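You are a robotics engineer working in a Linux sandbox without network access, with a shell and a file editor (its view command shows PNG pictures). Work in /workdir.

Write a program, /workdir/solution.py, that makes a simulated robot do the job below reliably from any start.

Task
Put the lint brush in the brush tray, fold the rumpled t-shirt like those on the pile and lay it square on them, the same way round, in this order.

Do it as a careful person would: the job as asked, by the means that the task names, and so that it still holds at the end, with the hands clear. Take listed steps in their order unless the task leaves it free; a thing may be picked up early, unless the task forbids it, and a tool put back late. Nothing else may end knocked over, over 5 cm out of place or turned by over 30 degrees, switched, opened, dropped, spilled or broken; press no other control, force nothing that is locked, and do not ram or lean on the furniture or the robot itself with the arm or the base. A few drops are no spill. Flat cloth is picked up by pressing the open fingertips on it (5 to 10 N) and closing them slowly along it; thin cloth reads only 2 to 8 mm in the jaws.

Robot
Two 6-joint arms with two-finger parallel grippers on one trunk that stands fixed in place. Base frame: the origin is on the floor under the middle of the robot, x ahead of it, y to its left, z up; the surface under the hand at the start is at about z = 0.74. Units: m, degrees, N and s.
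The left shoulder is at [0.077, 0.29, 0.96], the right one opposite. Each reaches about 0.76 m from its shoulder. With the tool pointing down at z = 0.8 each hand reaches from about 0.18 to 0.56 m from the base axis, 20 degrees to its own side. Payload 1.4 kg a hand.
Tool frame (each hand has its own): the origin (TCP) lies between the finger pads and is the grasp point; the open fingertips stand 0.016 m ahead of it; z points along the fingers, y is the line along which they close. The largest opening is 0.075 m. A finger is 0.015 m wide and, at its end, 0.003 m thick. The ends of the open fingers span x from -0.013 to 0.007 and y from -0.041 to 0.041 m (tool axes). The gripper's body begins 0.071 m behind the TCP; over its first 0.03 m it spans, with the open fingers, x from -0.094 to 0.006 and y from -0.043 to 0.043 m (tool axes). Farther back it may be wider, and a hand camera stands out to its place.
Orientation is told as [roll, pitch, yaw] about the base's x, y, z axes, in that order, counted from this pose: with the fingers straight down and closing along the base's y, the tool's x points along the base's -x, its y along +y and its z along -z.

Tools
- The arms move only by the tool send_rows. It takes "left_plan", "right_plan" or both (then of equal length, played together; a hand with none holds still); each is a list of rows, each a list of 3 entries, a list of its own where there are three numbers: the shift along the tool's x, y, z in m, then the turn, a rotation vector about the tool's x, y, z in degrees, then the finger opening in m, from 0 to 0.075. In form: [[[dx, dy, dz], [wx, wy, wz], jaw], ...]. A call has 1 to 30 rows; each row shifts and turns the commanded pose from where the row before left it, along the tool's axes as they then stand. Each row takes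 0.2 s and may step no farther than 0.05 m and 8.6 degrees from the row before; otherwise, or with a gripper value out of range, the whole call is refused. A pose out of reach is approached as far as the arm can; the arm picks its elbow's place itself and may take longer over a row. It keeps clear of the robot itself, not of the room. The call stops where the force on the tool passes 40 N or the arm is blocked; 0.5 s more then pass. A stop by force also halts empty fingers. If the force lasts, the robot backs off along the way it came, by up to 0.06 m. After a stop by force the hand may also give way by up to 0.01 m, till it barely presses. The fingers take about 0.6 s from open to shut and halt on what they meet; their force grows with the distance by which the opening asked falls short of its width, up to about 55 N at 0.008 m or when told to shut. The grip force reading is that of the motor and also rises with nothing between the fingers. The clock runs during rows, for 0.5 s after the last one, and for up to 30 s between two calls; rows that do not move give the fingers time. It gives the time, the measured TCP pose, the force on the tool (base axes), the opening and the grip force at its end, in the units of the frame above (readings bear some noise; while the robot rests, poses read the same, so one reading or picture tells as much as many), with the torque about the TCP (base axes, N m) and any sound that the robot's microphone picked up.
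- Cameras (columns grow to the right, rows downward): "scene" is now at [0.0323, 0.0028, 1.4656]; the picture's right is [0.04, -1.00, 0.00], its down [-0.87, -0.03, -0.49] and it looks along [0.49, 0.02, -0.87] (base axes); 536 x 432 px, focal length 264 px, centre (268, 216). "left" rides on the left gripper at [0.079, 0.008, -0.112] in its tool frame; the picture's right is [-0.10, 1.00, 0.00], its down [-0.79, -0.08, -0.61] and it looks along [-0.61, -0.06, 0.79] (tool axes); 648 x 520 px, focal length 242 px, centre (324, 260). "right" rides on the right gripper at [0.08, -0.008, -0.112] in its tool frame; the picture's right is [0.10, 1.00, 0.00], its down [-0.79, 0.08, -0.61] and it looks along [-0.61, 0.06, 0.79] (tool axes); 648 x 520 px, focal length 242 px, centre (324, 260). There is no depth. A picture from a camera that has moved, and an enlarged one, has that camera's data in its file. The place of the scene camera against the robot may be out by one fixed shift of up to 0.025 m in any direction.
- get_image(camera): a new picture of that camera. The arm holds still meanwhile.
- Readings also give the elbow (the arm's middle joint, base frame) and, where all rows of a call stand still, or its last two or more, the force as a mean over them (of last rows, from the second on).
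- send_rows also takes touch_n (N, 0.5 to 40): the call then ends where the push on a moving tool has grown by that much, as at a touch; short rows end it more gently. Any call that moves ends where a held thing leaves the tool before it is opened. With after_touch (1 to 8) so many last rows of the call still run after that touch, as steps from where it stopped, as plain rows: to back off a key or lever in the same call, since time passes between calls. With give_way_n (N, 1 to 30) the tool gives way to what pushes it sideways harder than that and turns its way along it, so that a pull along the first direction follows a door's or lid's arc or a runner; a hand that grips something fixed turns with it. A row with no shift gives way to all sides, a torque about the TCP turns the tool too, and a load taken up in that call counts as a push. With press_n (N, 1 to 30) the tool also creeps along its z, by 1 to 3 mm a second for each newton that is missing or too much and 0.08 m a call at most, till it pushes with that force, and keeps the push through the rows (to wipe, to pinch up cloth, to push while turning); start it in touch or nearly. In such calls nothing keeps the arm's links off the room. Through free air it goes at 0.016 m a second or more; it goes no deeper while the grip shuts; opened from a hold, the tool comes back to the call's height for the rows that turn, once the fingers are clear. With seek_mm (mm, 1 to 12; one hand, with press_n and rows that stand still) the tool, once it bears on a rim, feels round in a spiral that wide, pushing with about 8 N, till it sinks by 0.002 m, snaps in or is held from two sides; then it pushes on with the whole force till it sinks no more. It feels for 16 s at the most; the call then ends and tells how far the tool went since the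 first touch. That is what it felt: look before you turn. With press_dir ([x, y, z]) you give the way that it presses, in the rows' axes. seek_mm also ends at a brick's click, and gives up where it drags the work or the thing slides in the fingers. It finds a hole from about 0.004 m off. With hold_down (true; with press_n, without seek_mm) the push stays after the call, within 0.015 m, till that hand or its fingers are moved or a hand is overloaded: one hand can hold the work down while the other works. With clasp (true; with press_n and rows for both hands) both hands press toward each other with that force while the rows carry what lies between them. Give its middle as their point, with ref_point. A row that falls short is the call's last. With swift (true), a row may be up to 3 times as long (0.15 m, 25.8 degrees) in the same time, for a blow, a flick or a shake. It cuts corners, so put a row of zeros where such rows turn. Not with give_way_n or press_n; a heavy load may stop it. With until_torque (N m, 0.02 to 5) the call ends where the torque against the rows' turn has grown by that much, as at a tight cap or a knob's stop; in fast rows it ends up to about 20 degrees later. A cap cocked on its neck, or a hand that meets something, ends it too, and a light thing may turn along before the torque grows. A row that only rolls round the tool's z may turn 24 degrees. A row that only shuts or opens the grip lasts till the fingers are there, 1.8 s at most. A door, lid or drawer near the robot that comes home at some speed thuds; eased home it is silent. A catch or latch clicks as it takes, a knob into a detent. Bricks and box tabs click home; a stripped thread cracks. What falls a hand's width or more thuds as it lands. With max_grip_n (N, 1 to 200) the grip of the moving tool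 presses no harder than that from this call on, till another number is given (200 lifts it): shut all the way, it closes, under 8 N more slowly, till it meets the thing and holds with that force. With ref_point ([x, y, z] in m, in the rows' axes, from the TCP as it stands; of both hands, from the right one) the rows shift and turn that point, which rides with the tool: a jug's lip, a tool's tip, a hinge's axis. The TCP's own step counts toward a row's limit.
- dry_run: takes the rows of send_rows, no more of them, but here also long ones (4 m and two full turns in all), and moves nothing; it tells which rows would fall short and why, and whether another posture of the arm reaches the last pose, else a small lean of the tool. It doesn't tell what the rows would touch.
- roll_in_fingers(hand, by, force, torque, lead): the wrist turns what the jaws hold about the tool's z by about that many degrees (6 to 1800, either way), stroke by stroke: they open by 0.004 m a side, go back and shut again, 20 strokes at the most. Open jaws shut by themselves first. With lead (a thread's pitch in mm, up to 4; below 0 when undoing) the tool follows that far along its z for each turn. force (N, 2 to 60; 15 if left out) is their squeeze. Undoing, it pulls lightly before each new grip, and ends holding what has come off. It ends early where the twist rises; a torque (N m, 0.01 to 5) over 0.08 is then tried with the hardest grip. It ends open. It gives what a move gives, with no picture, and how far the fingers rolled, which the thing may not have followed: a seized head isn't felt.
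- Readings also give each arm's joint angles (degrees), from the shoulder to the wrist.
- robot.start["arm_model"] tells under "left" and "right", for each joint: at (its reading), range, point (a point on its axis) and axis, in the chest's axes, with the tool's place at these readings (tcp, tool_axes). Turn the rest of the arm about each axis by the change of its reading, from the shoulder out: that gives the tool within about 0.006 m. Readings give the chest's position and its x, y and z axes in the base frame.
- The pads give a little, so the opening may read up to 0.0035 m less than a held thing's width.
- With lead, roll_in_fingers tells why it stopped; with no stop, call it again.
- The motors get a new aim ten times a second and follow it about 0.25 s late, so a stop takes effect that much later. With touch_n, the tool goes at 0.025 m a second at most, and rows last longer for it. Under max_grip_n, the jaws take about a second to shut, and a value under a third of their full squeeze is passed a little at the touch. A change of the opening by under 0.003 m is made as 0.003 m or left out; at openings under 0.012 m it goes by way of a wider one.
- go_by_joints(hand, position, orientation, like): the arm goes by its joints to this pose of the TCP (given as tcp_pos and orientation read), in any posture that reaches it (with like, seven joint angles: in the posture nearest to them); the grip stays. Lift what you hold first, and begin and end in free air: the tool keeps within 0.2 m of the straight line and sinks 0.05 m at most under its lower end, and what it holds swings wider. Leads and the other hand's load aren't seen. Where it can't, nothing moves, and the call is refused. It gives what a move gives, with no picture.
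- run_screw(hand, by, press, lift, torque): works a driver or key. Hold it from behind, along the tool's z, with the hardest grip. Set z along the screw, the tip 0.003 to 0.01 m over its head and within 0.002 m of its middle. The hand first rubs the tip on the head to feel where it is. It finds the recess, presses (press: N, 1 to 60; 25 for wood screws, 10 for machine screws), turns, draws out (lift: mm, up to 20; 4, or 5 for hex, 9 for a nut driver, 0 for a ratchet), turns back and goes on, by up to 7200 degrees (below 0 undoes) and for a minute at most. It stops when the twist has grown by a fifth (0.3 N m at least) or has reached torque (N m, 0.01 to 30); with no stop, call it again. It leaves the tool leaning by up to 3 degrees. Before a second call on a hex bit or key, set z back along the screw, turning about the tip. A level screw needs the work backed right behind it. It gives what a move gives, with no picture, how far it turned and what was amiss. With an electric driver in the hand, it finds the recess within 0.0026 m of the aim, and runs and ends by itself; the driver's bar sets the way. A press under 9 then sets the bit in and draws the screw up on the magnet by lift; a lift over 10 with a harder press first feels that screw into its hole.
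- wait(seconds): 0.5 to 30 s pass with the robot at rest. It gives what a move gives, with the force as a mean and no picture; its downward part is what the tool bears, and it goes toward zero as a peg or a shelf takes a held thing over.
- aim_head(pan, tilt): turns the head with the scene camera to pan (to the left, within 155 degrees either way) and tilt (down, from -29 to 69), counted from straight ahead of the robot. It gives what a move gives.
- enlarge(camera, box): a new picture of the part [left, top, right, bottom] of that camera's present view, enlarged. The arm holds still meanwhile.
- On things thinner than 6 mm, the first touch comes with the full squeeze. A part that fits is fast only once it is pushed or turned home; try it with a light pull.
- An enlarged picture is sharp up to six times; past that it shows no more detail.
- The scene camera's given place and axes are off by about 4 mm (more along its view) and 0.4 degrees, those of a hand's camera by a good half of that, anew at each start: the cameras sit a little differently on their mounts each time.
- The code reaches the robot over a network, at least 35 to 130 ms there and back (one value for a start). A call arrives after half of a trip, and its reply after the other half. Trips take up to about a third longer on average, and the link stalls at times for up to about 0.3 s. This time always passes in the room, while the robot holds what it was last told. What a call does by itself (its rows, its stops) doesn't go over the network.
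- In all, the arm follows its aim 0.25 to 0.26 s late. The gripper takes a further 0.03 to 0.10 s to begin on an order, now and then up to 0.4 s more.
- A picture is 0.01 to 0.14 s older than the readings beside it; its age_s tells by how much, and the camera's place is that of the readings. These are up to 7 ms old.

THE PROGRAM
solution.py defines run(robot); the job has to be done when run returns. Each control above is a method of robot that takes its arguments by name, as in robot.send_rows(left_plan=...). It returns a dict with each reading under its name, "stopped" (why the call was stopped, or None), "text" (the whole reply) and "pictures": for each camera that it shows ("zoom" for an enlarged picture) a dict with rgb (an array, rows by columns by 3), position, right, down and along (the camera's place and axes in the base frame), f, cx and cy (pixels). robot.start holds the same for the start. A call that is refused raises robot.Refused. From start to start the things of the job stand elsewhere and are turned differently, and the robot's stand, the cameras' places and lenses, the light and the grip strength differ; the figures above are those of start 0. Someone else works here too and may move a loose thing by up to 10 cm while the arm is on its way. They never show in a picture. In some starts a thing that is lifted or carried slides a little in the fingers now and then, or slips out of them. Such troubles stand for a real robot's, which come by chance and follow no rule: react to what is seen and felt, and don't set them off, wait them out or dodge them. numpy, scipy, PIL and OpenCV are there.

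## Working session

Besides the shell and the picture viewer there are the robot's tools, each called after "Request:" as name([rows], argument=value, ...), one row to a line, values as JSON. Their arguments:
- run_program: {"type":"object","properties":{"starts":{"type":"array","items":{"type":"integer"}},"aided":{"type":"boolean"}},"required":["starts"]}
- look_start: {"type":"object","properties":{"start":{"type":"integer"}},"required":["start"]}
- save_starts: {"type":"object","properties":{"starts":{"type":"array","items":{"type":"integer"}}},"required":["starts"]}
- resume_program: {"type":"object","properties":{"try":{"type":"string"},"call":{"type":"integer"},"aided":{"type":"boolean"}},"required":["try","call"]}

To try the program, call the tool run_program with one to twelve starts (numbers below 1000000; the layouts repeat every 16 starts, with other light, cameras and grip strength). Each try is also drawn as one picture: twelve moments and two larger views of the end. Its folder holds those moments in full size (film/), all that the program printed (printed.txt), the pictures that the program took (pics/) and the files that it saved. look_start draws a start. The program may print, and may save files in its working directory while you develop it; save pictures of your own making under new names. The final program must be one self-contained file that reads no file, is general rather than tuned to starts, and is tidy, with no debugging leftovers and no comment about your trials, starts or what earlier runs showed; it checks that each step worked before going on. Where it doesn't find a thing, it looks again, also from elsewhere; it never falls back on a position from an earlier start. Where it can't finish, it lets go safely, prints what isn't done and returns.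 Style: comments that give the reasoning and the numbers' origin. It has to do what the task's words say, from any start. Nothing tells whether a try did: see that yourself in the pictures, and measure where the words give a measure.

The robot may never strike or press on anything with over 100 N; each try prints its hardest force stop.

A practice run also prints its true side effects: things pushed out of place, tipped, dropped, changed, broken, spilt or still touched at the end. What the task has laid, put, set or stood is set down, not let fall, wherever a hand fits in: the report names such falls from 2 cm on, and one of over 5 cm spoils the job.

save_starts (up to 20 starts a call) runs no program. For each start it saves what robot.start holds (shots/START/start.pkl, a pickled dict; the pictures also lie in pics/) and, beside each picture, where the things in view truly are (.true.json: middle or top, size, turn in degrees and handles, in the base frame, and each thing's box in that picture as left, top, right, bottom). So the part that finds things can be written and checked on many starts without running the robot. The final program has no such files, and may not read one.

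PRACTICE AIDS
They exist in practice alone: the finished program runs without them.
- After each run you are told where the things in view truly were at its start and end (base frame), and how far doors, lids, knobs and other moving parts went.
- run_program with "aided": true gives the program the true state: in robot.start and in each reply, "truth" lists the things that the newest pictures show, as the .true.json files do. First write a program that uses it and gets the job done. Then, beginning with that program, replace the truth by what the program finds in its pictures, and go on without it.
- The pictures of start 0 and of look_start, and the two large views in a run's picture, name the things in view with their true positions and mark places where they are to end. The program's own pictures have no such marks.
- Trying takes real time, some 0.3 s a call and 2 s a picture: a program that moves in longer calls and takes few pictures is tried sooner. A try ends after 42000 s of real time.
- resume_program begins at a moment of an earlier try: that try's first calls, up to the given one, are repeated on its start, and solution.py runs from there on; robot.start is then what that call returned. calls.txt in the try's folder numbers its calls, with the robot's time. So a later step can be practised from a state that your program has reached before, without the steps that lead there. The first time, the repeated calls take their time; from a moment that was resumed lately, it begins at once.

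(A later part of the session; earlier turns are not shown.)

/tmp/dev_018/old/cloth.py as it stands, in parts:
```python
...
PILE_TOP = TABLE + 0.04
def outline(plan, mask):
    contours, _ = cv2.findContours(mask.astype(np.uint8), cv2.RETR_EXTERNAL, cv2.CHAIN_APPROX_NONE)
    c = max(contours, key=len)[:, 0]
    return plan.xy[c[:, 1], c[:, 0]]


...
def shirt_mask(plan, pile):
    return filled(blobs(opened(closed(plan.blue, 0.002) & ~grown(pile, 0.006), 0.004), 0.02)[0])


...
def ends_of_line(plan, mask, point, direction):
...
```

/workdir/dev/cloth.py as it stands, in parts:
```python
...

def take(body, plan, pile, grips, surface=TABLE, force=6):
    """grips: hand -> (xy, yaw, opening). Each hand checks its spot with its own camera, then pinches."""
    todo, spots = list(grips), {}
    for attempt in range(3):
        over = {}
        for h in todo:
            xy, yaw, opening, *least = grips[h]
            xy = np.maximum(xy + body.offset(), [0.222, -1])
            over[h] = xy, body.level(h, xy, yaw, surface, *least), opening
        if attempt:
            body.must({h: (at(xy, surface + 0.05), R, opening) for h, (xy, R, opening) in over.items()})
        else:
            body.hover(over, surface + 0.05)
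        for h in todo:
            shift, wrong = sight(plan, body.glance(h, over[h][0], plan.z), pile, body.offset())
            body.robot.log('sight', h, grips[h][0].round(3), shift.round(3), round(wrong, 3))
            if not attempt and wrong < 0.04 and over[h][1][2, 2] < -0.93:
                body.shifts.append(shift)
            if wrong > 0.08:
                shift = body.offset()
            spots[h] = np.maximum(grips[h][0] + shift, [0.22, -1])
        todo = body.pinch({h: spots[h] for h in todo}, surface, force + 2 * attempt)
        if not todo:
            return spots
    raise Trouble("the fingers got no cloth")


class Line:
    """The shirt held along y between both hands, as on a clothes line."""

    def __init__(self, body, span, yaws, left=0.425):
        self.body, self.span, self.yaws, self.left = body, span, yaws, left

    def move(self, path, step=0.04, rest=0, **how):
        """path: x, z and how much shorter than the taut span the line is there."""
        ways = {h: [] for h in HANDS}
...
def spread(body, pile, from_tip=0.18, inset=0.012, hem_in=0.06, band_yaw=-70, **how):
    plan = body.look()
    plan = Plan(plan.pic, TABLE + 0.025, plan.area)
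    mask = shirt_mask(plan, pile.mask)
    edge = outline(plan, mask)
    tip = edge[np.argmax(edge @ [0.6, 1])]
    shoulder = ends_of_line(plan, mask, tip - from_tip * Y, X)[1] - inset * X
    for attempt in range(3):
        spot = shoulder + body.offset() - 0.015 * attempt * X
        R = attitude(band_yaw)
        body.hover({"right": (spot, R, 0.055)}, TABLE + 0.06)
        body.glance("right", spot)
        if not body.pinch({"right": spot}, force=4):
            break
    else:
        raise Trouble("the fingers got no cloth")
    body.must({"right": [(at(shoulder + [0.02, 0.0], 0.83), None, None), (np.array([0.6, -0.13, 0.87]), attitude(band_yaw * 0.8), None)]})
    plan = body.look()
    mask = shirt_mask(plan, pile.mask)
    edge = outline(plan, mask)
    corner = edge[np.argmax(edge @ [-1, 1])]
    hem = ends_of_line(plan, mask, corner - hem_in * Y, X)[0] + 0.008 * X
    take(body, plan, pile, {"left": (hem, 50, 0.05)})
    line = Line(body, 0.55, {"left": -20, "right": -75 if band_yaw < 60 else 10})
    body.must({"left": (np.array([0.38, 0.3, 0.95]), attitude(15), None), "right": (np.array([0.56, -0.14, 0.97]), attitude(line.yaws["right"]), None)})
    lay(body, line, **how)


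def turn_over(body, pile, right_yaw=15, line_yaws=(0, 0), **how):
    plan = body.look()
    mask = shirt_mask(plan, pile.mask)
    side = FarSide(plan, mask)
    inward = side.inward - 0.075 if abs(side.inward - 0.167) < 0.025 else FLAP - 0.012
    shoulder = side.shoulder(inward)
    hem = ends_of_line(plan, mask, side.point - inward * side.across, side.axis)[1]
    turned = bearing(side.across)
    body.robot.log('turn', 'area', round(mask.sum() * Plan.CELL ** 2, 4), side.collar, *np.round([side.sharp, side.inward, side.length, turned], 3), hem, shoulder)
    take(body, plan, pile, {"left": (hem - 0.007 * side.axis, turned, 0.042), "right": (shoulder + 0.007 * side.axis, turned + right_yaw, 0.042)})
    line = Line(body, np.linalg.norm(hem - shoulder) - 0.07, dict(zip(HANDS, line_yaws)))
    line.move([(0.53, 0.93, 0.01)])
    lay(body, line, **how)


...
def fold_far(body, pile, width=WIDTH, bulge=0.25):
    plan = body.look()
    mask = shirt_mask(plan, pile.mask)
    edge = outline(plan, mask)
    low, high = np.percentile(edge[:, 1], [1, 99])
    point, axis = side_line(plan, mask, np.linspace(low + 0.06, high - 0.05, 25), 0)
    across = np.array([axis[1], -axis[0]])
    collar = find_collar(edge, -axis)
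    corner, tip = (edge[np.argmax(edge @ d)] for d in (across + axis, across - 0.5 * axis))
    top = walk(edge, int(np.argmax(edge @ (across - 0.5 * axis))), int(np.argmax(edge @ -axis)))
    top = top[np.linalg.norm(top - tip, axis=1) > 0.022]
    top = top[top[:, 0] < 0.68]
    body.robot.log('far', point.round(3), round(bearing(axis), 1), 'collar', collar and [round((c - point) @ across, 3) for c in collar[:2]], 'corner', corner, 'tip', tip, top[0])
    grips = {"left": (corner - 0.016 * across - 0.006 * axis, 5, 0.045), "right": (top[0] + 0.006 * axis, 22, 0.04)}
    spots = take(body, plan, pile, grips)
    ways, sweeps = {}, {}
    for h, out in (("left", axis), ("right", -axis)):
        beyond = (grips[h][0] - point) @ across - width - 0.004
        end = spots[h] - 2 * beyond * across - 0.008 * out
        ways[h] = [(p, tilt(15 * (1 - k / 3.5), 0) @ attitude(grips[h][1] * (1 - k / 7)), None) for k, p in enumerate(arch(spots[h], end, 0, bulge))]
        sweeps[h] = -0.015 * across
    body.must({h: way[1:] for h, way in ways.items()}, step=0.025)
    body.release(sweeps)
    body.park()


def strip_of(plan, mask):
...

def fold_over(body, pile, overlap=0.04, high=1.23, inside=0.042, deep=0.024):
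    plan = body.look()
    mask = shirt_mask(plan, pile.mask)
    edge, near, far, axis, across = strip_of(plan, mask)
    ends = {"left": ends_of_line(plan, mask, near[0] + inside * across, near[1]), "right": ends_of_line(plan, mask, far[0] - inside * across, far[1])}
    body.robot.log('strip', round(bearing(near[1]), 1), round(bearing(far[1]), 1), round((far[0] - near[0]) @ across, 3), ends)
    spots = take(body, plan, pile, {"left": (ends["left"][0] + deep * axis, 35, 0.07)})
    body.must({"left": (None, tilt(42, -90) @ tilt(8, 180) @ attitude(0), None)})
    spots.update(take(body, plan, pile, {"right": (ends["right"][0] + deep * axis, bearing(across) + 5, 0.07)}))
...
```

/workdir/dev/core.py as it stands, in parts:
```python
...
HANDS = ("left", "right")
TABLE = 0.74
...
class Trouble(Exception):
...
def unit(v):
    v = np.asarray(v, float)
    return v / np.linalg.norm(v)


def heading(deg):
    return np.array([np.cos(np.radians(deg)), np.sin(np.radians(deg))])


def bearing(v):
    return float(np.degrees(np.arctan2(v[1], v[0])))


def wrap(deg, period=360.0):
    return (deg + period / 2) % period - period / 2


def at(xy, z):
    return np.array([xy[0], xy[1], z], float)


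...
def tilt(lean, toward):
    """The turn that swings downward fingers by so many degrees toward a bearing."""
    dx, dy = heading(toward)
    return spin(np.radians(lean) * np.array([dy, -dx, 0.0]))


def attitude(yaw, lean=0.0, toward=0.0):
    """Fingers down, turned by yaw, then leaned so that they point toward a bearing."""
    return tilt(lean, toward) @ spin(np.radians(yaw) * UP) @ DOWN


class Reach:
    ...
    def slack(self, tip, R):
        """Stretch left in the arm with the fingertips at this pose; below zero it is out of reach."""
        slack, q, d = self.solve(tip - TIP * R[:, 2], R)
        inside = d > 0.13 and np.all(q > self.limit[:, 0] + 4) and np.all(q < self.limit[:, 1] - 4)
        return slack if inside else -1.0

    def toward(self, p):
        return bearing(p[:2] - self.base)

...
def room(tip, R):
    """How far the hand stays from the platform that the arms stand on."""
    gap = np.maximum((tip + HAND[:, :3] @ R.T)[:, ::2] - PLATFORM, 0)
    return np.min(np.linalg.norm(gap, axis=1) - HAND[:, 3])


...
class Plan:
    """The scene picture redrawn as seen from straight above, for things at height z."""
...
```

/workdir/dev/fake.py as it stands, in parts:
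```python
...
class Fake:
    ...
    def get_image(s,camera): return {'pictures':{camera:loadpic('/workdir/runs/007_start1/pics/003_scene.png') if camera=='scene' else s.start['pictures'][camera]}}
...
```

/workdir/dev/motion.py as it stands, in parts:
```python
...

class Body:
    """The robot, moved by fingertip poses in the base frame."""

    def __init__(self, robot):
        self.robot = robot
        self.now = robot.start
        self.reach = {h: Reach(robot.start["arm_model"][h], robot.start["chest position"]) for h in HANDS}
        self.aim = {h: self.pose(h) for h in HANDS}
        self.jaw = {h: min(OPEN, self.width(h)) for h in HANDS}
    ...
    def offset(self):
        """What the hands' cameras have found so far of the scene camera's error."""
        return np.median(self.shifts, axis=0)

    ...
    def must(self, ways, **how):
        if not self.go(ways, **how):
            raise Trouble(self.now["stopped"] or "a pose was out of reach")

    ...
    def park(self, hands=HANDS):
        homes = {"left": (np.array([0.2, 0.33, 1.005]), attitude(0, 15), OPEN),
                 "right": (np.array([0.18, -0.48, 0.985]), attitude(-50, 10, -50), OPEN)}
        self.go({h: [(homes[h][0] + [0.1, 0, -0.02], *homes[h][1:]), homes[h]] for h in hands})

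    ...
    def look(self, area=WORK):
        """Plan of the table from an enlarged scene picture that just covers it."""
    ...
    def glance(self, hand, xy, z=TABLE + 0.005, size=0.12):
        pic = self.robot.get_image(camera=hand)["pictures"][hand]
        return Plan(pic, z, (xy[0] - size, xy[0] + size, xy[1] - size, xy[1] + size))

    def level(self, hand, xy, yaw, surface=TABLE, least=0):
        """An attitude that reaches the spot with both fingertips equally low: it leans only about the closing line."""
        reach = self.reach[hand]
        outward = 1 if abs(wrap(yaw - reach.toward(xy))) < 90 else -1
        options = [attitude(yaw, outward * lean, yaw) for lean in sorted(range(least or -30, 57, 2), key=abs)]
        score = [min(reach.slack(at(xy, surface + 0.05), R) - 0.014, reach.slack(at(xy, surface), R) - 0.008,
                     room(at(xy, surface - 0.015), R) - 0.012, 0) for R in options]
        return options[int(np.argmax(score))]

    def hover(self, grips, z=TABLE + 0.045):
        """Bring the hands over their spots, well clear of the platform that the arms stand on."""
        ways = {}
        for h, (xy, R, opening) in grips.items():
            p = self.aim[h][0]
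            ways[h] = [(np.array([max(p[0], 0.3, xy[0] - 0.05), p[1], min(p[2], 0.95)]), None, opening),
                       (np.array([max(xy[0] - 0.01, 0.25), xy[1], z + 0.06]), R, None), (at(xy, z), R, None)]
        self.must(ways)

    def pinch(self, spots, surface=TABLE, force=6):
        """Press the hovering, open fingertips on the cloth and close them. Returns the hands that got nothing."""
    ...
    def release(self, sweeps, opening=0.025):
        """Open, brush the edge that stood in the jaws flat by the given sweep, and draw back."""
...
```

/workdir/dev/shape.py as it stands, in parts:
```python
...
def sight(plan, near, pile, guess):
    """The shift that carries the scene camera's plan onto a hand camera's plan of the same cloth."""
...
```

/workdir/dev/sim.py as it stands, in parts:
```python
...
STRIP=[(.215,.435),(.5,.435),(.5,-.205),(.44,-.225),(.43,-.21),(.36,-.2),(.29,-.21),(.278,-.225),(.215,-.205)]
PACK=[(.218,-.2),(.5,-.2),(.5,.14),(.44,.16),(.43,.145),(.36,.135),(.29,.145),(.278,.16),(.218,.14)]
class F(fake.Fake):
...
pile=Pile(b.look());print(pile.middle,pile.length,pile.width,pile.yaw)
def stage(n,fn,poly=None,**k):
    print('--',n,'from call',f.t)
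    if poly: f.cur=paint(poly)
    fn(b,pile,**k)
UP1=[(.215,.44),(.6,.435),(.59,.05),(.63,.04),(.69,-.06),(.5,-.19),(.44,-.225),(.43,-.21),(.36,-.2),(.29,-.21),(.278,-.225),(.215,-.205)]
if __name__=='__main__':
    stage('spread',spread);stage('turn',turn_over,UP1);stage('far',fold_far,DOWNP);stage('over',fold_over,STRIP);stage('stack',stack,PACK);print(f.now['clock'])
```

View /workdir/view/a.png

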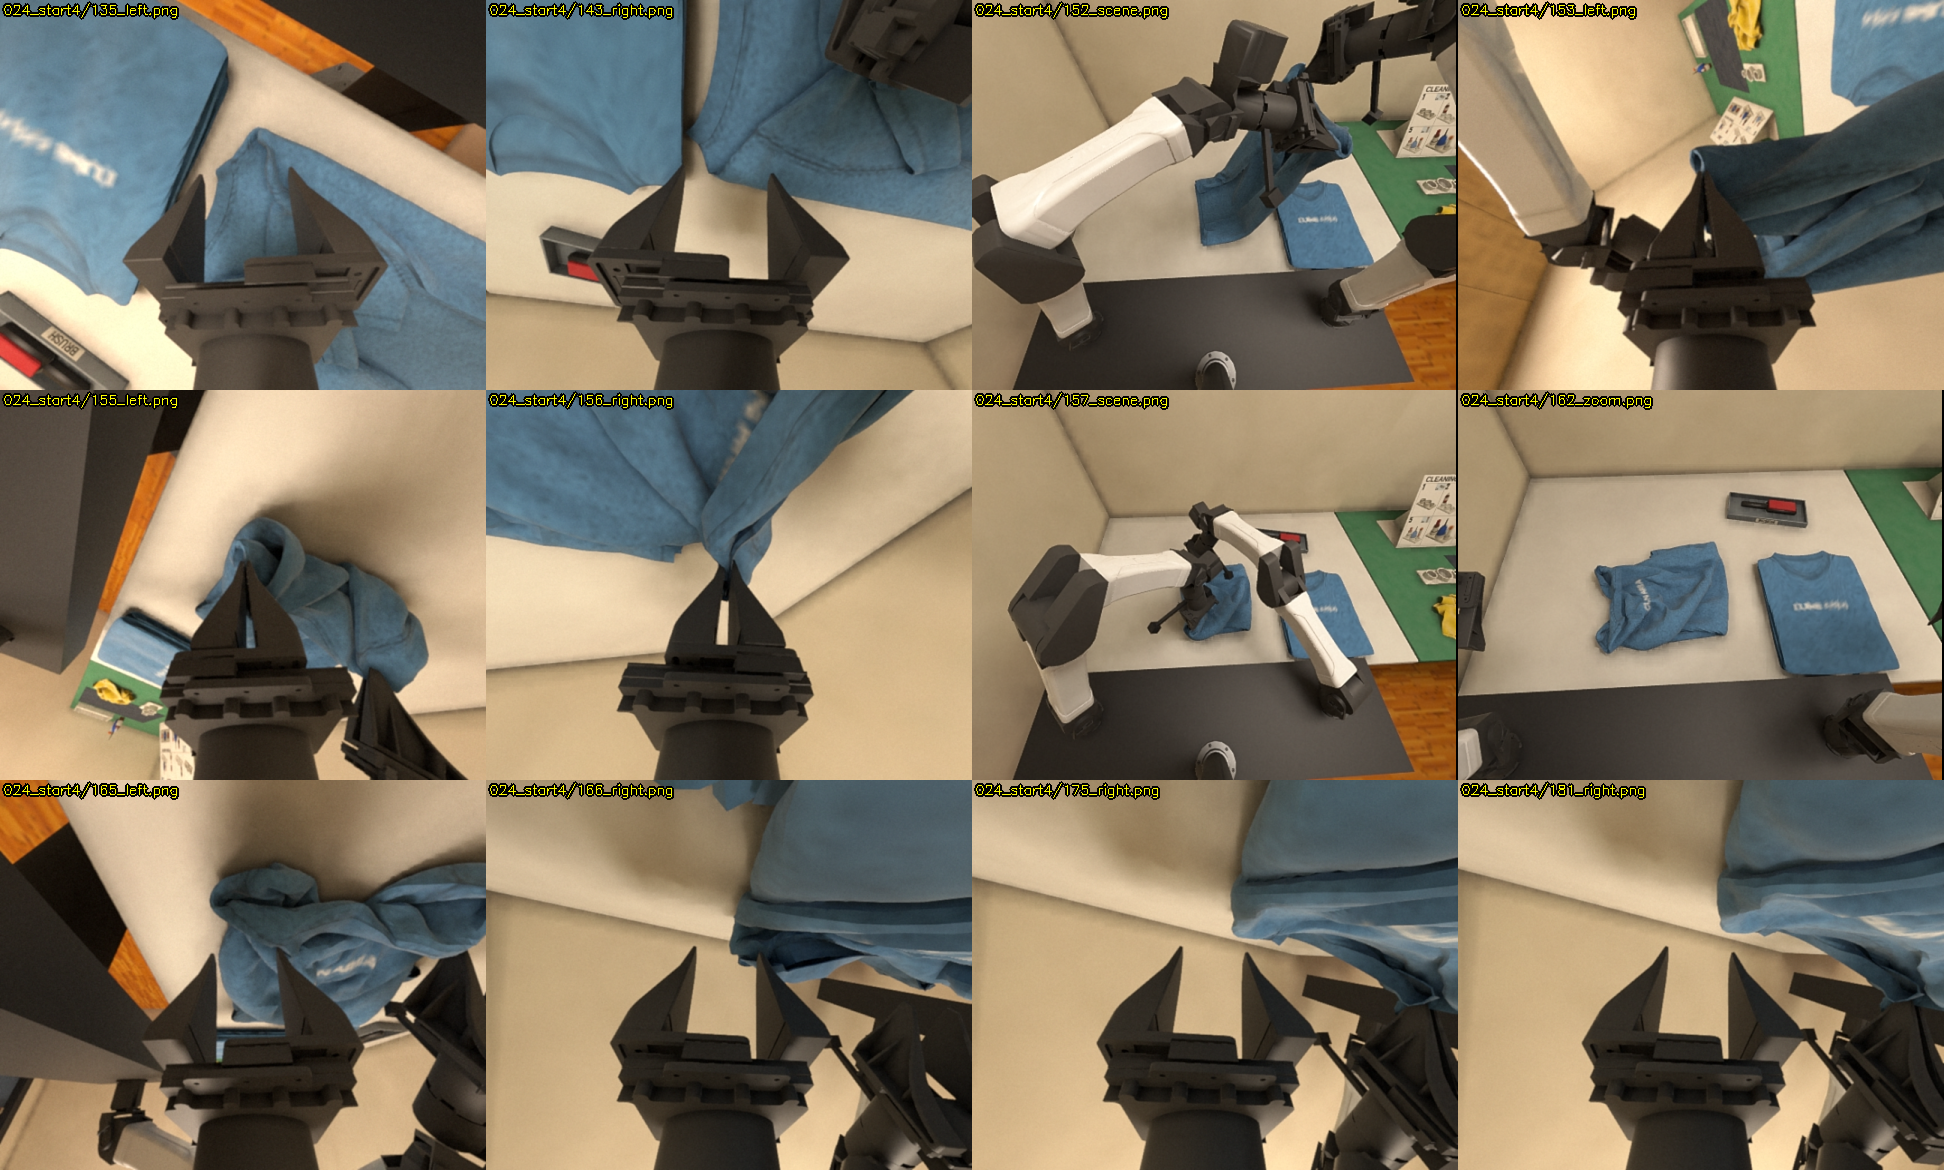

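```bash
cd /workdir && cp dev/cloth.py dev/old/cloth_A.py && python3 - <<'E'
m=open('dev/motion.py').read()
a=m.index('    def level');b=m.index('    def hover')
m=m[:a]+'''    def level(self, hand, xy, grip, surface=TABLE):
        """An attitude that reaches the spot and leans only about the closing line, but for the outer finger's dip."""
        reach = self.reach[hand]
        outward = 1 if abs(wrap(grip.yaw - reach.toward(xy))) < 90 else -1
        options = [tilt(grip.dip, grip.inward) @ attitude(grip.yaw, outward * lean, grip.yaw) for lean in sorted(range(grip.lean or -30, 57, 2), key=abs)]
        score = [min(reach.slack(at(xy, surface + 0.05), R) - 0.014, reach.slack(at(xy, surface), R) - 0.008,
                     room(at(xy, surface - 0.015), R) - 0.012, 0) for R in options]
        return options[int(np.argmax(score))]

'''+m[b:]
m=m.replace('''class Body:''','''class Grip:
    """A pinch astride an edge: one finger lands on the table, the other on the cloth."""

    def __init__(self, edge, inward, yaw, deep=0.012, opening=0.052, dip=0, lean=0):
        self.xy = edge + deep * inward
        self.inward, self.yaw, self.opening, self.dip, self.lean = bearing(inward), yaw, opening, dip, lean


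class Body:''')
open('dev/motion.py','w').write(m)
s=open('dev/cloth.py').read()
a=s.index('def take');b=s.index('class Line')
s=s[:a]+'''def take(body, plan, pile, grips, surface=TABLE, force=6):
    """Each hand checks its spot with its own camera, then pinches."""
    todo, spots = list(grips), {}
    for attempt in range(3):
        over = {}
        for h in todo:
            xy = np.maximum(grips[h].xy + body.offset(), [0.222, -1])
            over[h] = xy, body.level(h, xy, grips[h], surface), grips[h].opening
        if attempt:
            body.must({h: (at(xy, surface + 0.05), R, opening) for h, (xy, R, opening) in over.items()})
        else:
            body.hover(over, surface + 0.05)
        for h in todo:
            shift, wrong = sight(plan, body.glance(h, over[h][0], plan.z), pile, body.offset())
            body.robot.log('sight', h, grips[h].xy.round(3), shift.round(3), round(wrong, 3))
            if not attempt and wrong < 0.04 and over[h][1][2, 2] < -0.93:
                body.shifts.append(shift)
            if wrong > 0.08:
                shift = body.offset()
            spots[h] = np.maximum(grips[h].xy + shift, [0.22, -1])
        todo = body.pinch({h: spots[h] for h in todo}, surface, force + 2 * attempt)
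        if not todo:
            return spots
    raise Trouble("the fingers got no cloth")


'''+s[b:]
s=s.replace('''[0] + 0.008 * X
    take(body, plan, pile, {"left": (hem, 50, 0.05)})''','''[0]
    take(body, plan, pile, {"left": Grip(hem, X, 50, 0.008, 0.05)})''')
s=s.replace('''{"left": (hem - 0.007 * side.axis, turned, 0.042), "right": (shoulder + 0.007 * side.axis, turned + right_yaw, 0.042)}''','''{"left": Grip(hem, -side.axis, turned), "right": Grip(shoulder, side.axis, turned + right_yaw, 0.009, 0.046)}''')
s=s.replace('''{"left": (corner - 0.016 * across - 0.006 * axis, 5, 0.045), "right": (top[0] + 0.006 * axis, 22, 0.04)}''','''{"left": Grip(corner - 0.016 * across, -axis, 5, 0.008, 0.045), "right": Grip(top[0], axis, 22, 0.006, 0.04)}''')
s=s.replace("(grips[h][0] - point)","(grips[h].xy - point)").replace("attitude(grips[h][1] * (1","attitude(grips[h].yaw * (1")
a=s.index('def fold_over')
s=s[:a]+'''def pleat(body, pile, grip_y=0.2, hem_y=0.135):
    """Draw the hem into the right hand's reach; the slack goes into a loose pleat."""
    plan = body.look()
    mask = shirt_mask(plan, pile.mask)
    edge, near, far, axis, across = strip_of(plan, mask)
    sides = ends_of_line(plan, mask, near[0] + (grip_y - near[0][1]) * near[1], across)
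    middle = (sides[0] + sides[1]) / 2
    collar, hem = ends_of_line(plan, mask, middle, axis)
    body.robot.log('strip', round(bearing(near[1]), 1), round(bearing(far[1]), 1), round((far[0] - near[0]) @ across, 3), collar, hem)
    grips = {"left": Grip(sides[1], -across, bearing(across) - 90, dip=5), "right": Grip(sides[0], across, bearing(across) + 90, dip=5, lean=26)}
    spots = take(body, plan, pile, grips)
    draw = hem[1] - hem_y
    turns = {h: body.aim[h][1] for h in HANDS}
    body.must({h: [(at(spots[h] - part * draw * axis + 0.012 * part * across, z), turns[h], None) for part, z in ((0.25, 0.84), (0.75, 0.83), (1, 0.79), (1, 0.775))] for h in HANDS}, step=0.03)
    body.release({"left": 0.012 * across, "right": -0.005 * across})
    body.park()
    return collar, axis, (hem - collar) @ axis


def fold_hem(body, pile, strip, short=0.04, inside=0.038):
    collar, axis, length = strip
    across = np.array([axis[1], -axis[0]])
    plan = body.look()
    mask = shirt_mask(plan, pile.mask)
    edge = outline(plan, mask)
    corners = {h: edge[np.argmax(edge @ (axis + sign * 0.7 * across))] for h, sign in (("left", 1), ("right", -1))}
    along = unit(corners["left"] - corners["right"])
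    inward = np.array([along[1], -along[0]])
    ends = {h: ends_of_line(plan, mask, corners[h] + sign * inside * along, -inward)[1] for h, sign in (("left", -1), ("right", 1))}
    body.robot.log('hem', corners, ends)
    spots = take(body, plan, pile, {"right": Grip(ends["right"], inward, bearing(along), 0.014, 0.055, dip=3)})
    body.must({"right": (None, tilt(42, 90) @ tilt(8, 180) @ attitude(25), None)})
    spots.update(take(body, plan, pile, {"left": Grip(ends["left"], inward, bearing(along) - 10, 0.014, 0.055, dip=4)}))
    span = np.linalg.norm(spots["left"] - spots["right"]) + 0.002
    base = collar + body.offset()

    def go(stops, step, **how):
        body.must({h: [(at(base + up * axis + sign * span / 2 * across, z), tilt(lean, 90) @ tilt(back, 180) @ attitude(35) if h == "right" else attitude(-30, 25, -90), None)
                       for up, z, lean, back in stops] for h, sign in (("left", 1), ("right", -1))}, step=step, **how)

    land = short + 0.014
    half = (length - short) / 2
    fold = land + half - 0.014
    go([(fold + 0.02, 0.87, 42, 8), (fold + 0.02, TABLE + half - 0.01, 45, 0)], 0.035)
    body.robot.get_image(camera="scene")
    go([(fold - 0.45 * half, TABLE + 0.7 * half, 30, 0), (land + 0.03, TABLE + 0.1, 10, 8), (land, TABLE + 0.055, 5, 10), (land, TABLE + 0.025, 5, 10)], [0.035, 0.035, 0.025, 0.02])
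    body.release({h: -0.025 * axis for h in HANDS})
    body.park()


def stack(body, pile, below=0.055):
    plan = body.look()
    plan = Plan(plan.pic, TABLE + 0.008, plan.area)
    mask = shirt_mask(plan, pile.mask)
    edge, near, far, axis, across = strip_of(plan, mask)
    shoulder = ends_of_line(plan, mask, near[0] + 0.02 * across, axis)[0]
    side = ends_of_line(plan, mask, shoulder + below * axis, across)[0]
    top = ends_of_line(plan, mask, far[0] - 0.035 * across, axis)[0]
    grips = {"left": Grip(side, across, bearing(across) - 85, 0.014, 0.056, dip=8), "right": Grip(top, axis, bearing(across) + 5, 0.027, 0.075, dip=6)}
    body.robot.log('packet', round(bearing(axis), 1), round((far[0] - near[0]) @ across, 3), round(np.ptp(edge @ axis), 3), side, top)
    spots = take(body, plan, pile, {"left": grips["left"]})
    body.must({"left": (None, tilt(42, -90) @ attitude(-80), None)})
    spots.update(take(body, plan, pile, {"right": grips["right"]}))
    # Where the gripped points belong: the packet turned over and laid on the pile, middle on middle.
    middle = (edge @ across).mean() * across + ((edge @ axis).max() + (edge @ axis).min()) / 2 * axis
    ahead = heading(wrap(pile.yaw, 180))
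    left = np.array([-ahead[1], ahead[0]])
    goals = {h: pile.middle + body.offset() - ((g.xy - middle) @ axis) * ahead - ((g.xy - middle) @ across) * left for h, g in grips.items()}
    hang = (edge @ axis).max() - np.mean([g.xy @ axis for g in grips.values()])
    carry(body, spots, goals, hang, ahead)


def carry(body, spots, goals, hang, ahead):
    span = np.linalg.norm(spots["right"] - spots["left"]) - 0.004
    mid = (spots["left"] + spots["right"]) / 2
    first = bearing(spots["right"] - spots["left"])
    end = (goals["left"] + goals["right"]) / 2
    last = bearing(goals["right"] - goals["left"])
    body.robot.log('carry', spots, goals, round(hang, 3))

    def go(stops, step, **how):
        ways = {h: [] for h in HANDS}
        for xy, z, turn, left_yaw, right_yaw in stops:
            ways["left"].append((at(xy - span / 2 * heading(turn), z), tilt(42, -90) @ attitude(left_yaw), None))
            ways["right"].append((at(xy + span / 2 * heading(turn), z), attitude(right_yaw), None))
        body.must(ways, step=step, **how)

    high = PILE_TOP + hang + 0.035
    near = end - (hang - 0.01) * ahead
    go([(mid + [0, 0.03], 0.88, first, -70, 5), (mid + [0, 0.1], 1.03, first, -35, 0), (mid + [0, 0.08], high, first, -10, 0)], 0.035)
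    body.robot.get_image(camera="scene")
    go([(np.array([0.33, -0.26]), high, -45, -10, -45), (end * [0, 1] + [0.3, 0], high, last, 0, -85), (near, high, last, 0, -85)], 0.03, rest=2)
    body.robot.get_image(camera="scene")
    body.robot.get_image(camera="right")
    go([(near, high - 0.03, last, 0, -85), (near + 0.04 * ahead, high - 0.07, last, 0, -85), (end - 0.04 * ahead, PILE_TOP + 0.1, last, 5, -85),
        (end, PILE_TOP + 0.055, last, 5, -85), (end, PILE_TOP + 0.02, last, 5, -85)], 0.025)
    body.robot.get_image(camera="scene")
    body.robot.get_image(camera="right")
    body.release({"left": 0.03 * heading(126), "right": 0.04 * ahead}, opening=0.03)
    body.go({"left": (np.array([0.3, 0.0, 0.98]), attitude(-45), None)})
    body.park()
'''
open('dev/cloth.py','w').write(s)
k=open('dev/sim.py').read()
k=k.replace("PACK=[(.218,-.2),(.5,-.2),(.5,.14),(.44,.16),(.43,.145),(.36,.135),(.29,.145),(.278,.16),(.218,.14)]","PLEAT=[(.23,.135),(.51,.135)]+STRIP[2:]\nPACK=[(.215,.135),(.5,.135)]+STRIP[2:]")
k=k.replace("    fn(b,pile,**k)","    return fn(b,pile,**k)").replace("stage('over',fold_over,STRIP);","s=stage('pleat',pleat,STRIP);stage('hem',fold_hem,PLEAT,strip=s);")
open('dev/sim.py','w').write(k)
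E
python3 dev/sim.py
```

```text
[ 0.36881494 -0.389617  ] 0.3566902160644531 0.2831850891113281 0.8615261912345886
-- spread from call 1
-- turn from call 25
-- far from call 43
-- pleat from call 51
CLOSE call 51 -0.011 Lupper-Rneck 22 [[0.48, 0.2, 0.86], [0.25, 0.19, 0.86]]
CLOSE call 52 0.007 right platform 0 [[0.49, 0.2, 0.78], [0.22, 0.18, 0.78]]
CLOSE call 53 0.007 right platform 0 [[0.49, 0.2, 0.77], [0.22, 0.18, 0.77]]
CLOSE call 54 0.007 right platform 0 [[0.49, 0.2, 0.76], [0.22, 0.18, 0.75]]
CLOSE call 55 0.005 Lupper-Rneck 1 [[0.49, 0.2, 0.82], [0.22, 0.18, 0.82]]
CLOSE call 56 0.011 Lupper-Rneck 0 [[0.49, 0.17, 0.83], [0.22, 0.16, 0.83]]
-- hem from call 59
CLOSE call 65 -0.0 Lcam-Rrail2 12 [[0.47, 0.12, 0.8], [0.27, 0.11, 0.82]]
CLOSE call 66 -0.001 Lcam-Rrail2 0 [[0.47, 0.12, 0.78], [0.27, 0.11, 0.82]]
CLOSE call 67 0.0 Lcam-Rrail2 0 [[0.47, 0.12, 0.77], [0.27, 0.11, 0.82]]
CLOSE call 68 0.004 Lcam-Rrail2 6 [[0.47, 0.12, 0.75], [0.27, 0.11, 0.82]]
CLOSE call 69 -0.001 Lcam-Rrail2 0 [[0.47, 0.12, 0.79], [0.27, 0.11, 0.82]]
CLOSE call 71 0.011 Lcam-Rrail2 14 [[0.45, -0.14, 0.78], [0.26, -0.15, 0.78]]
CLOSE call 72 0.011 Lcam-Rrail2 2 [[0.45, -0.15, 0.78], [0.26, -0.16, 0.78]]
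-- stack from call 74
CLOSE call 74 0.013 left platform 16 [[0.22, -0.16, 0.8], [0.18, -0.48, 1.0]]
CLOSE call 75 0.009 left platform 0 [[0.22, -0.16, 0.78], [0.18, -0.48, 1.0]]
CLOSE call 76 0.009 left platform 0 [[0.22, -0.16, 0.77], [0.18, -0.48, 1.0]]
CLOSE call 77 0.009 left platform 0 [[0.22, -0.16, 0.76], [0.18, -0.48, 1.0]]
CLOSE call 78 0.009 left platform 0 [[0.22, -0.16, 0.79], [0.18, -0.48, 1.0]]
202.0
```

```bash
cd /workdir; ls; ls dev dev/old runs; cat solution.py; wc -l dev/*.py
```

```text
dev
pics
runs
shots
solution.py
start0
view
dev:
__pycache__
base.py
brush.py
clear.py
cloth.py
core.py
dbg.py
fake.py
kin.py
m.py
mont.py
motion.py
old
probe2.pkl
probe_data.pkl
shape.py
sights.py
sim.py
sp.py
st.py
stage.py
t1.py
top.py
v.py
zs.py

dev/old:
brush.py
brush3.py
cloth.py
cloth2.py
cloth3.py
cloth_A.py
cloth_old.py
core.py
core3.py
motion.py
motion2.py
shape2.py
sol018.py

runs:
002_start0
003_start0
004_start0
005_start0
005_start1
005_start2
005_start3
005_start4
005_start5
005_start6
005_start7
006_start0
006_start4
006_start5
007_start0
007_start1
007_start2
007_start3
007_start4
007_start5
008_start0
008_start1
008_start2
008_start3
008_start4
008_start5
009_start0
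009_start1
009_start2
009_start3
009_start4
009_start5
010_start0
010_start1
010_start2
010_start3
010_start4
010_start5
011_start2
012_start2
013_start22
013_start38
013_start54
013_start6
013_start70
013_start86
014_start2
015_start22
015_start38
015_start54
015_start6
015_start70
015_start86
016_start0
016_start1
016_start2
016_start3
016_start4
016_start5
017_start1
018_start0
018_start1
018_start2
018_start3
018_start4
018_start5
019_start0
019_start1
019_start2
020_start0
020_start1
020_start2
020_start3
020_start4
020_start5
021_start4
022_start0
022_start1
022_start2
023_start4
024_start4
import sys;sys.path.insert(0,'/workdir/dev')
from cloth import *
import dbg,traceback
def run(robot):
    robot=dbg.Spy(robot);b=Body(robot);dbg.restore(b,'/workdir/runs/020_start4/state_strip.pkl');pile=b.pile
    try:
        fold_over(b,pile);dbg.state(b,'packet')
        stack(b,pile,below=.052);dbg.state(b,'done')
    except Exception as e: print(repr(e),traceback.format_exc().split('\n')[-6:-3]);return
    b.look();b.look((.16,.62,-.6,-.2))
   79 dev/base.py
  150 dev/brush.py
   27 dev/clear.py
  264 dev/cloth.py
  249 dev/core.py
   34 dev/dbg.py
   34 dev/fake.py
   46 dev/kin.py
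    5 dev/m.py
   17 dev/mont.py
  186 dev/motion.py
  130 dev/shape.py
   38 dev/sights.py
   33 dev/sim.py
   14 dev/sp.py
   18 dev/st.py
   16 dev/stage.py
   18 dev/t1.py
   23 dev/top.py
   10 dev/v.py
    6 dev/zs.py
 1397 total
```

```bash
cd /workdir; cat dev/core.py
```

```text
import cv2
import numpy as np
from scipy.spatial.transform import Rotation

HANDS = ("left", "right")
TABLE = 0.74
TIP = 0.016
DOWN = np.diag([-1.0, 1.0, -1.0])
UP = np.array([0.0, 0.0, 1.0])


class Trouble(Exception):
    pass


def unit(v):
    v = np.asarray(v, float)
    return v / np.linalg.norm(v)


def heading(deg):
    return np.array([np.cos(np.radians(deg)), np.sin(np.radians(deg))])


def bearing(v):
    return float(np.degrees(np.arctan2(v[1], v[0])))


def wrap(deg, period=360.0):
    return (deg + period / 2) % period - period / 2


def at(xy, z):
    return np.array([xy[0], xy[1], z], float)


def spin(rotvec):
    return cv2.Rodrigues(np.asarray(rotvec, float))[0]


def tilt(lean, toward):
    """The turn that swings downward fingers by so many degrees toward a bearing."""
    dx, dy = heading(toward)
    return spin(np.radians(lean) * np.array([dy, -dx, 0.0]))


def attitude(yaw, lean=0.0, toward=0.0):
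    """Fingers down, turned by yaw, then leaned so that they point toward a bearing."""
    return tilt(lean, toward) @ spin(np.radians(yaw) * UP) @ DOWN


class Reach:
    """Closed-form joint angles of one arm, with its sizes taken from the robot's arm model."""

    def __init__(self, model, chest):
        point = np.array(model["point"]) + chest
        axes = np.array(model["tool_axes"]).T
        self.base = point[0, :2]
        self.shoulder = np.array([np.linalg.norm(point[1, :2] - self.base), point[1, 2]])
        self.upper = np.linalg.norm(point[3] - point[1])
        self.fore = np.linalg.norm(point[4] - point[3])
        wrist = point[6] + axes[:, 2] * ((point[5] - point[6]) @ axes[:, 2])
        self.neck = np.linalg.norm(wrist - point[4])
        self.tool = axes.T @ (np.array(model["tcp"]) + chest - wrist)
        self.limit = np.array(model["range"])[4:]
        self.bend0 = model["at"][4] - wrap(self._slope(point[4] - point[3]) - self._slope(wrist - point[4], point[4] - point[3]))

    @staticmethod
    def _slope(v, outward=None):
        outward = unit((v if outward is None else outward)[:2])
        return bearing([v[:2] @ outward, v[2]])

    def solve(self, p, R):
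        """Stretch left in the arm (m) and the three wrist angles."""
        wrist = p - R @ self.tool
        out = at(unit(wrist[:2] - self.base), 0)
        side = np.cross(UP, out)
        z = R[:, 2]
        u = unit([z @ out, z[2]])
        v = np.array([np.linalg.norm(wrist[:2] - self.base), wrist[2]]) - self.neck * u - self.shoulder
        d = np.linalg.norm(v)
        cos = (d * d + self.fore ** 2 - self.upper ** 2) / (2 * d * self.fore)
        fore = bearing(v) - np.degrees(np.arccos(np.clip(cos, -1, 1)))
        bend = wrap(fore - bearing(u) + self.bend0)
        swing = 90 + np.degrees(np.arcsin(np.clip(z @ side, -1, 1)))
        axis5 = -u[1] * out + u[0] * UP
        roll = np.degrees(np.arctan2(axis5 @ R[:, 1], -axis5 @ R[:, 0]))
        return self.upper + self.fore - d, np.array([bend, swing, roll]), d

    def slack(self, tip, R):
        """Stretch left in the arm with the fingertips at this pose; below zero it is out of reach."""
        slack, q, d = self.solve(tip - TIP * R[:, 2], R)
        inside = d > 0.13 and np.all(q > self.limit[:, 0] + 4) and np.all(q < self.limit[:, 1] - 4)
        return slack if inside else -1.0

    def toward(self, p):
        return bearing(p[:2] - self.base)

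    def leaned(self, tip, R, lean):
        return tilt(lean, self.toward(tip)) @ R

    def lean(self, tip, R):
        """Least outward lean that reaches the pose with stretch to spare, else the best one."""
        spare = np.clip(0.012 + 0.3 * (tip[2] - 0.82), 0.012, 0.045)
        best = -1.0, 0
        for lean in range(0, 121, 3):
            slack = self.slack(tip, self.leaned(tip, R, lean))
            if slack >= spare:
                return lean
            if slack > best[0] + 0.001:
                best = slack, lean
        return best[1]


# The hand as balls (x, y, z from the fingertips, radius): its camera, the gripper's body and the two ends of its rail.
HAND = np.array([[0.088, 0, -0.137, 0.026], [-0.018, 0, -0.066, 0.056], [-0.077, 0.03, -0.078, 0.033], [-0.077, -0.03, -0.078, 0.033]])
PLATFORM = np.array([0.152, 0.87])


def room(tip, R):
    """How far the hand stays from the platform that the arms stand on."""
    gap = np.maximum((tip + HAND[:, :3] @ R.T)[:, ::2] - PLATFORM, 0)
    return np.min(np.linalg.norm(gap, axis=1) - HAND[:, 3])


def project(pic, points):
    d = np.asarray(points, float) - pic["position"]
    depth = d @ pic["along"]
    return np.stack([pic["cx"] + pic["f"] * (d @ pic["right"]) / depth,
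                     pic["cy"] + pic["f"] * (d @ pic["down"]) / depth], -1)


class Plan:
    """The scene picture redrawn as seen from straight above, for things at height z."""
    CELL = 0.002

    def __init__(self, pic, z, area):
        self.pic, self.z, self.area = pic, z, area
        x0, x1, y0, y1 = area
        self.origin = np.array([x1, y1])
        rows, cols = np.mgrid[:round((x1 - x0) / self.CELL), :round((y1 - y0) / self.CELL)]
        self.xy = self.origin - self.CELL * np.stack([rows, cols], -1)
        uv = project(pic, np.dstack([self.xy, np.full(rows.shape, z)])).astype(np.float32) - 0.5
        h, w = pic["rgb"].shape[:2]
        self.seen = (uv[..., 0] >= 0) & (uv[..., 0] <= w - 1) & (uv[..., 1] >= 0) & (uv[..., 1] <= h - 1)
        self.rgb = cv2.remap(np.ascontiguousarray(pic["rgb"]), uv[..., 0], uv[..., 1], cv2.INTER_LINEAR)
        rgb = cv2.GaussianBlur(self.rgb.astype(np.float32), (0, 0), 0.8) + 4
        grey = rgb.mean(-1)
        table = np.median(rgb[self.seen & (grey >= np.percentile(grey[self.seen], 70))], axis=0)
        r, g, b = np.moveaxis(np.log(rgb / table), -1, 0)
        self.light = np.exp((r + g + b) / 3)
        self.blueness = b - r
        self.redness = r - (g + b) / 2
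        self.blue = self.seen & (b - r > 0.28) & (b - g > 0.03)
        self.red = self.seen & (self.redness > 0.55)

    def cell(self, xy):
        return (self.origin - np.asarray(xy)[..., :2]) / self.CELL

    def lift(self, xy, z):
        """Where a point drawn at xy really is if it lies at height z."""
        eye = np.asarray(self.pic["position"])
        return eye[:2] + (np.asarray(xy) - eye[:2]) * (eye[2] - z) / (eye[2] - self.z)


def disc(radius):
    n = 2 * round(radius / Plan.CELL) + 1
    return cv2.getStructuringElement(cv2.MORPH_ELLIPSE, (n, n))


def opened(mask, radius):
    return cv2.morphologyEx(mask.astype(np.uint8), cv2.MORPH_OPEN, disc(radius)) > 0


def closed(mask, radius):
    return cv2.morphologyEx(mask.astype(np.uint8), cv2.MORPH_CLOSE, disc(radius)) > 0


def grown(mask, radius):
    return cv2.dilate(mask.astype(np.uint8), disc(radius)) > 0


def blobs(mask, least):
    n, labels, stats, _ = cv2.connectedComponentsWithStats(mask.astype(np.uint8))
    order = np.argsort(-stats[1:, cv2.CC_STAT_AREA]) + 1
    return [labels == i for i in order if stats[i, cv2.CC_STAT_AREA] * Plan.CELL ** 2 >= least]


def filled(mask):
    contours, _ = cv2.findContours(mask.astype(np.uint8), cv2.RETR_EXTERNAL, cv2.CHAIN_APPROX_NONE)
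    return cv2.drawContours(np.zeros(mask.shape, np.uint8), contours, -1, 1, -1) > 0


def box_of(points):
    """Middle, bearing of the long side, length and width of the tightest rectangle."""
    middle, (a, b), angle = cv2.minAreaRect((points * 1000).astype(np.float32))
    if a < b:
        a, b, angle = b, a, angle + 90
    return np.array(middle) / 1000, wrap(angle, 180), a / 1000, b / 1000


BRUSH_TOP = 0.025
PAD_LENGTH = 0.091
PAD_TO_MIDDLE = 0.044


def find_pad(plan):
    """Middle, bearing and length of the brush's red pad, as drawn in the plan."""
    for pad in blobs(opened(plan.red, 0.004), 0.0008):
        centre, yaw, length, width = box_of(plan.xy[pad])
        if 0.06 < length < 0.16 and width < 0.085:
            return centre, yaw, length
    return None


def find_brush(plan):
    """Middle of the brush and the bearing from its handle to its head."""
    dark = plan.seen & (plan.light < 0.3) & ~plan.blue & ~plan.red
    pad = find_pad(plan)
    if pad:
        centre, yaw = plan.lift(pad[0], TABLE + BRUSH_TOP), pad[1]
        rel = plan.lift(plan.xy[dark], TABLE + BRUSH_TOP / 2) - centre
        along, beside = rel @ heading(yaw), np.abs(rel @ heading(yaw + 90))
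        handle = along[(np.abs(along) > 0.06) & (np.abs(along) < 0.14) & (beside < 0.018)]
        if len(handle) > 60:
            yaw = wrap(yaw + 180) if np.median(handle) > 0 else yaw
            return centre - PAD_TO_MIDDLE * heading(yaw), yaw
    # Pad down or on its side the brush is a dark bar, wider at the head.
    for blob in blobs(opened(closed(dark | plan.red, 0.004), 0.005), 0.003):
        points = plan.lift(plan.xy[blob], TABLE + BRUSH_TOP / 2)
        middle, yaw, length, width = box_of(points)
        if 0.16 < length < 0.23 and 0.025 < width < 0.075:
            return middle, yaw if (points.mean(0) - middle) @ heading(yaw) > 0 else wrap(yaw + 180)
    return None


TRAY_RIM = 0.024


def find_tray(plan):
    """Middle, bearing, length and width of the shallow grey tray."""
    around = cv2.GaussianBlur(cv2.dilate(cv2.medianBlur(plan.light, 5), np.ones((71, 71), np.uint8)), (0, 0), 10)
    dull = plan.seen & (plan.light < 0.72 * around) & ~grown(plan.blue, 0.004)
    for blob in blobs(opened(filled(closed(dull, 0.004)), 0.012), 0.015):
        middle, yaw, length, width = box_of(plan.lift(plan.xy[blob], TABLE + TRAY_RIM / 2))
        full = blob.sum() * Plan.CELL ** 2 / (length * width)
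        if 0.2 < length < 0.34 and 0.08 < width < 0.18 and full > 0.8 and abs(np.median(plan.redness[blob])) < 0.4:
            return middle, yaw, length, width
    return None
```

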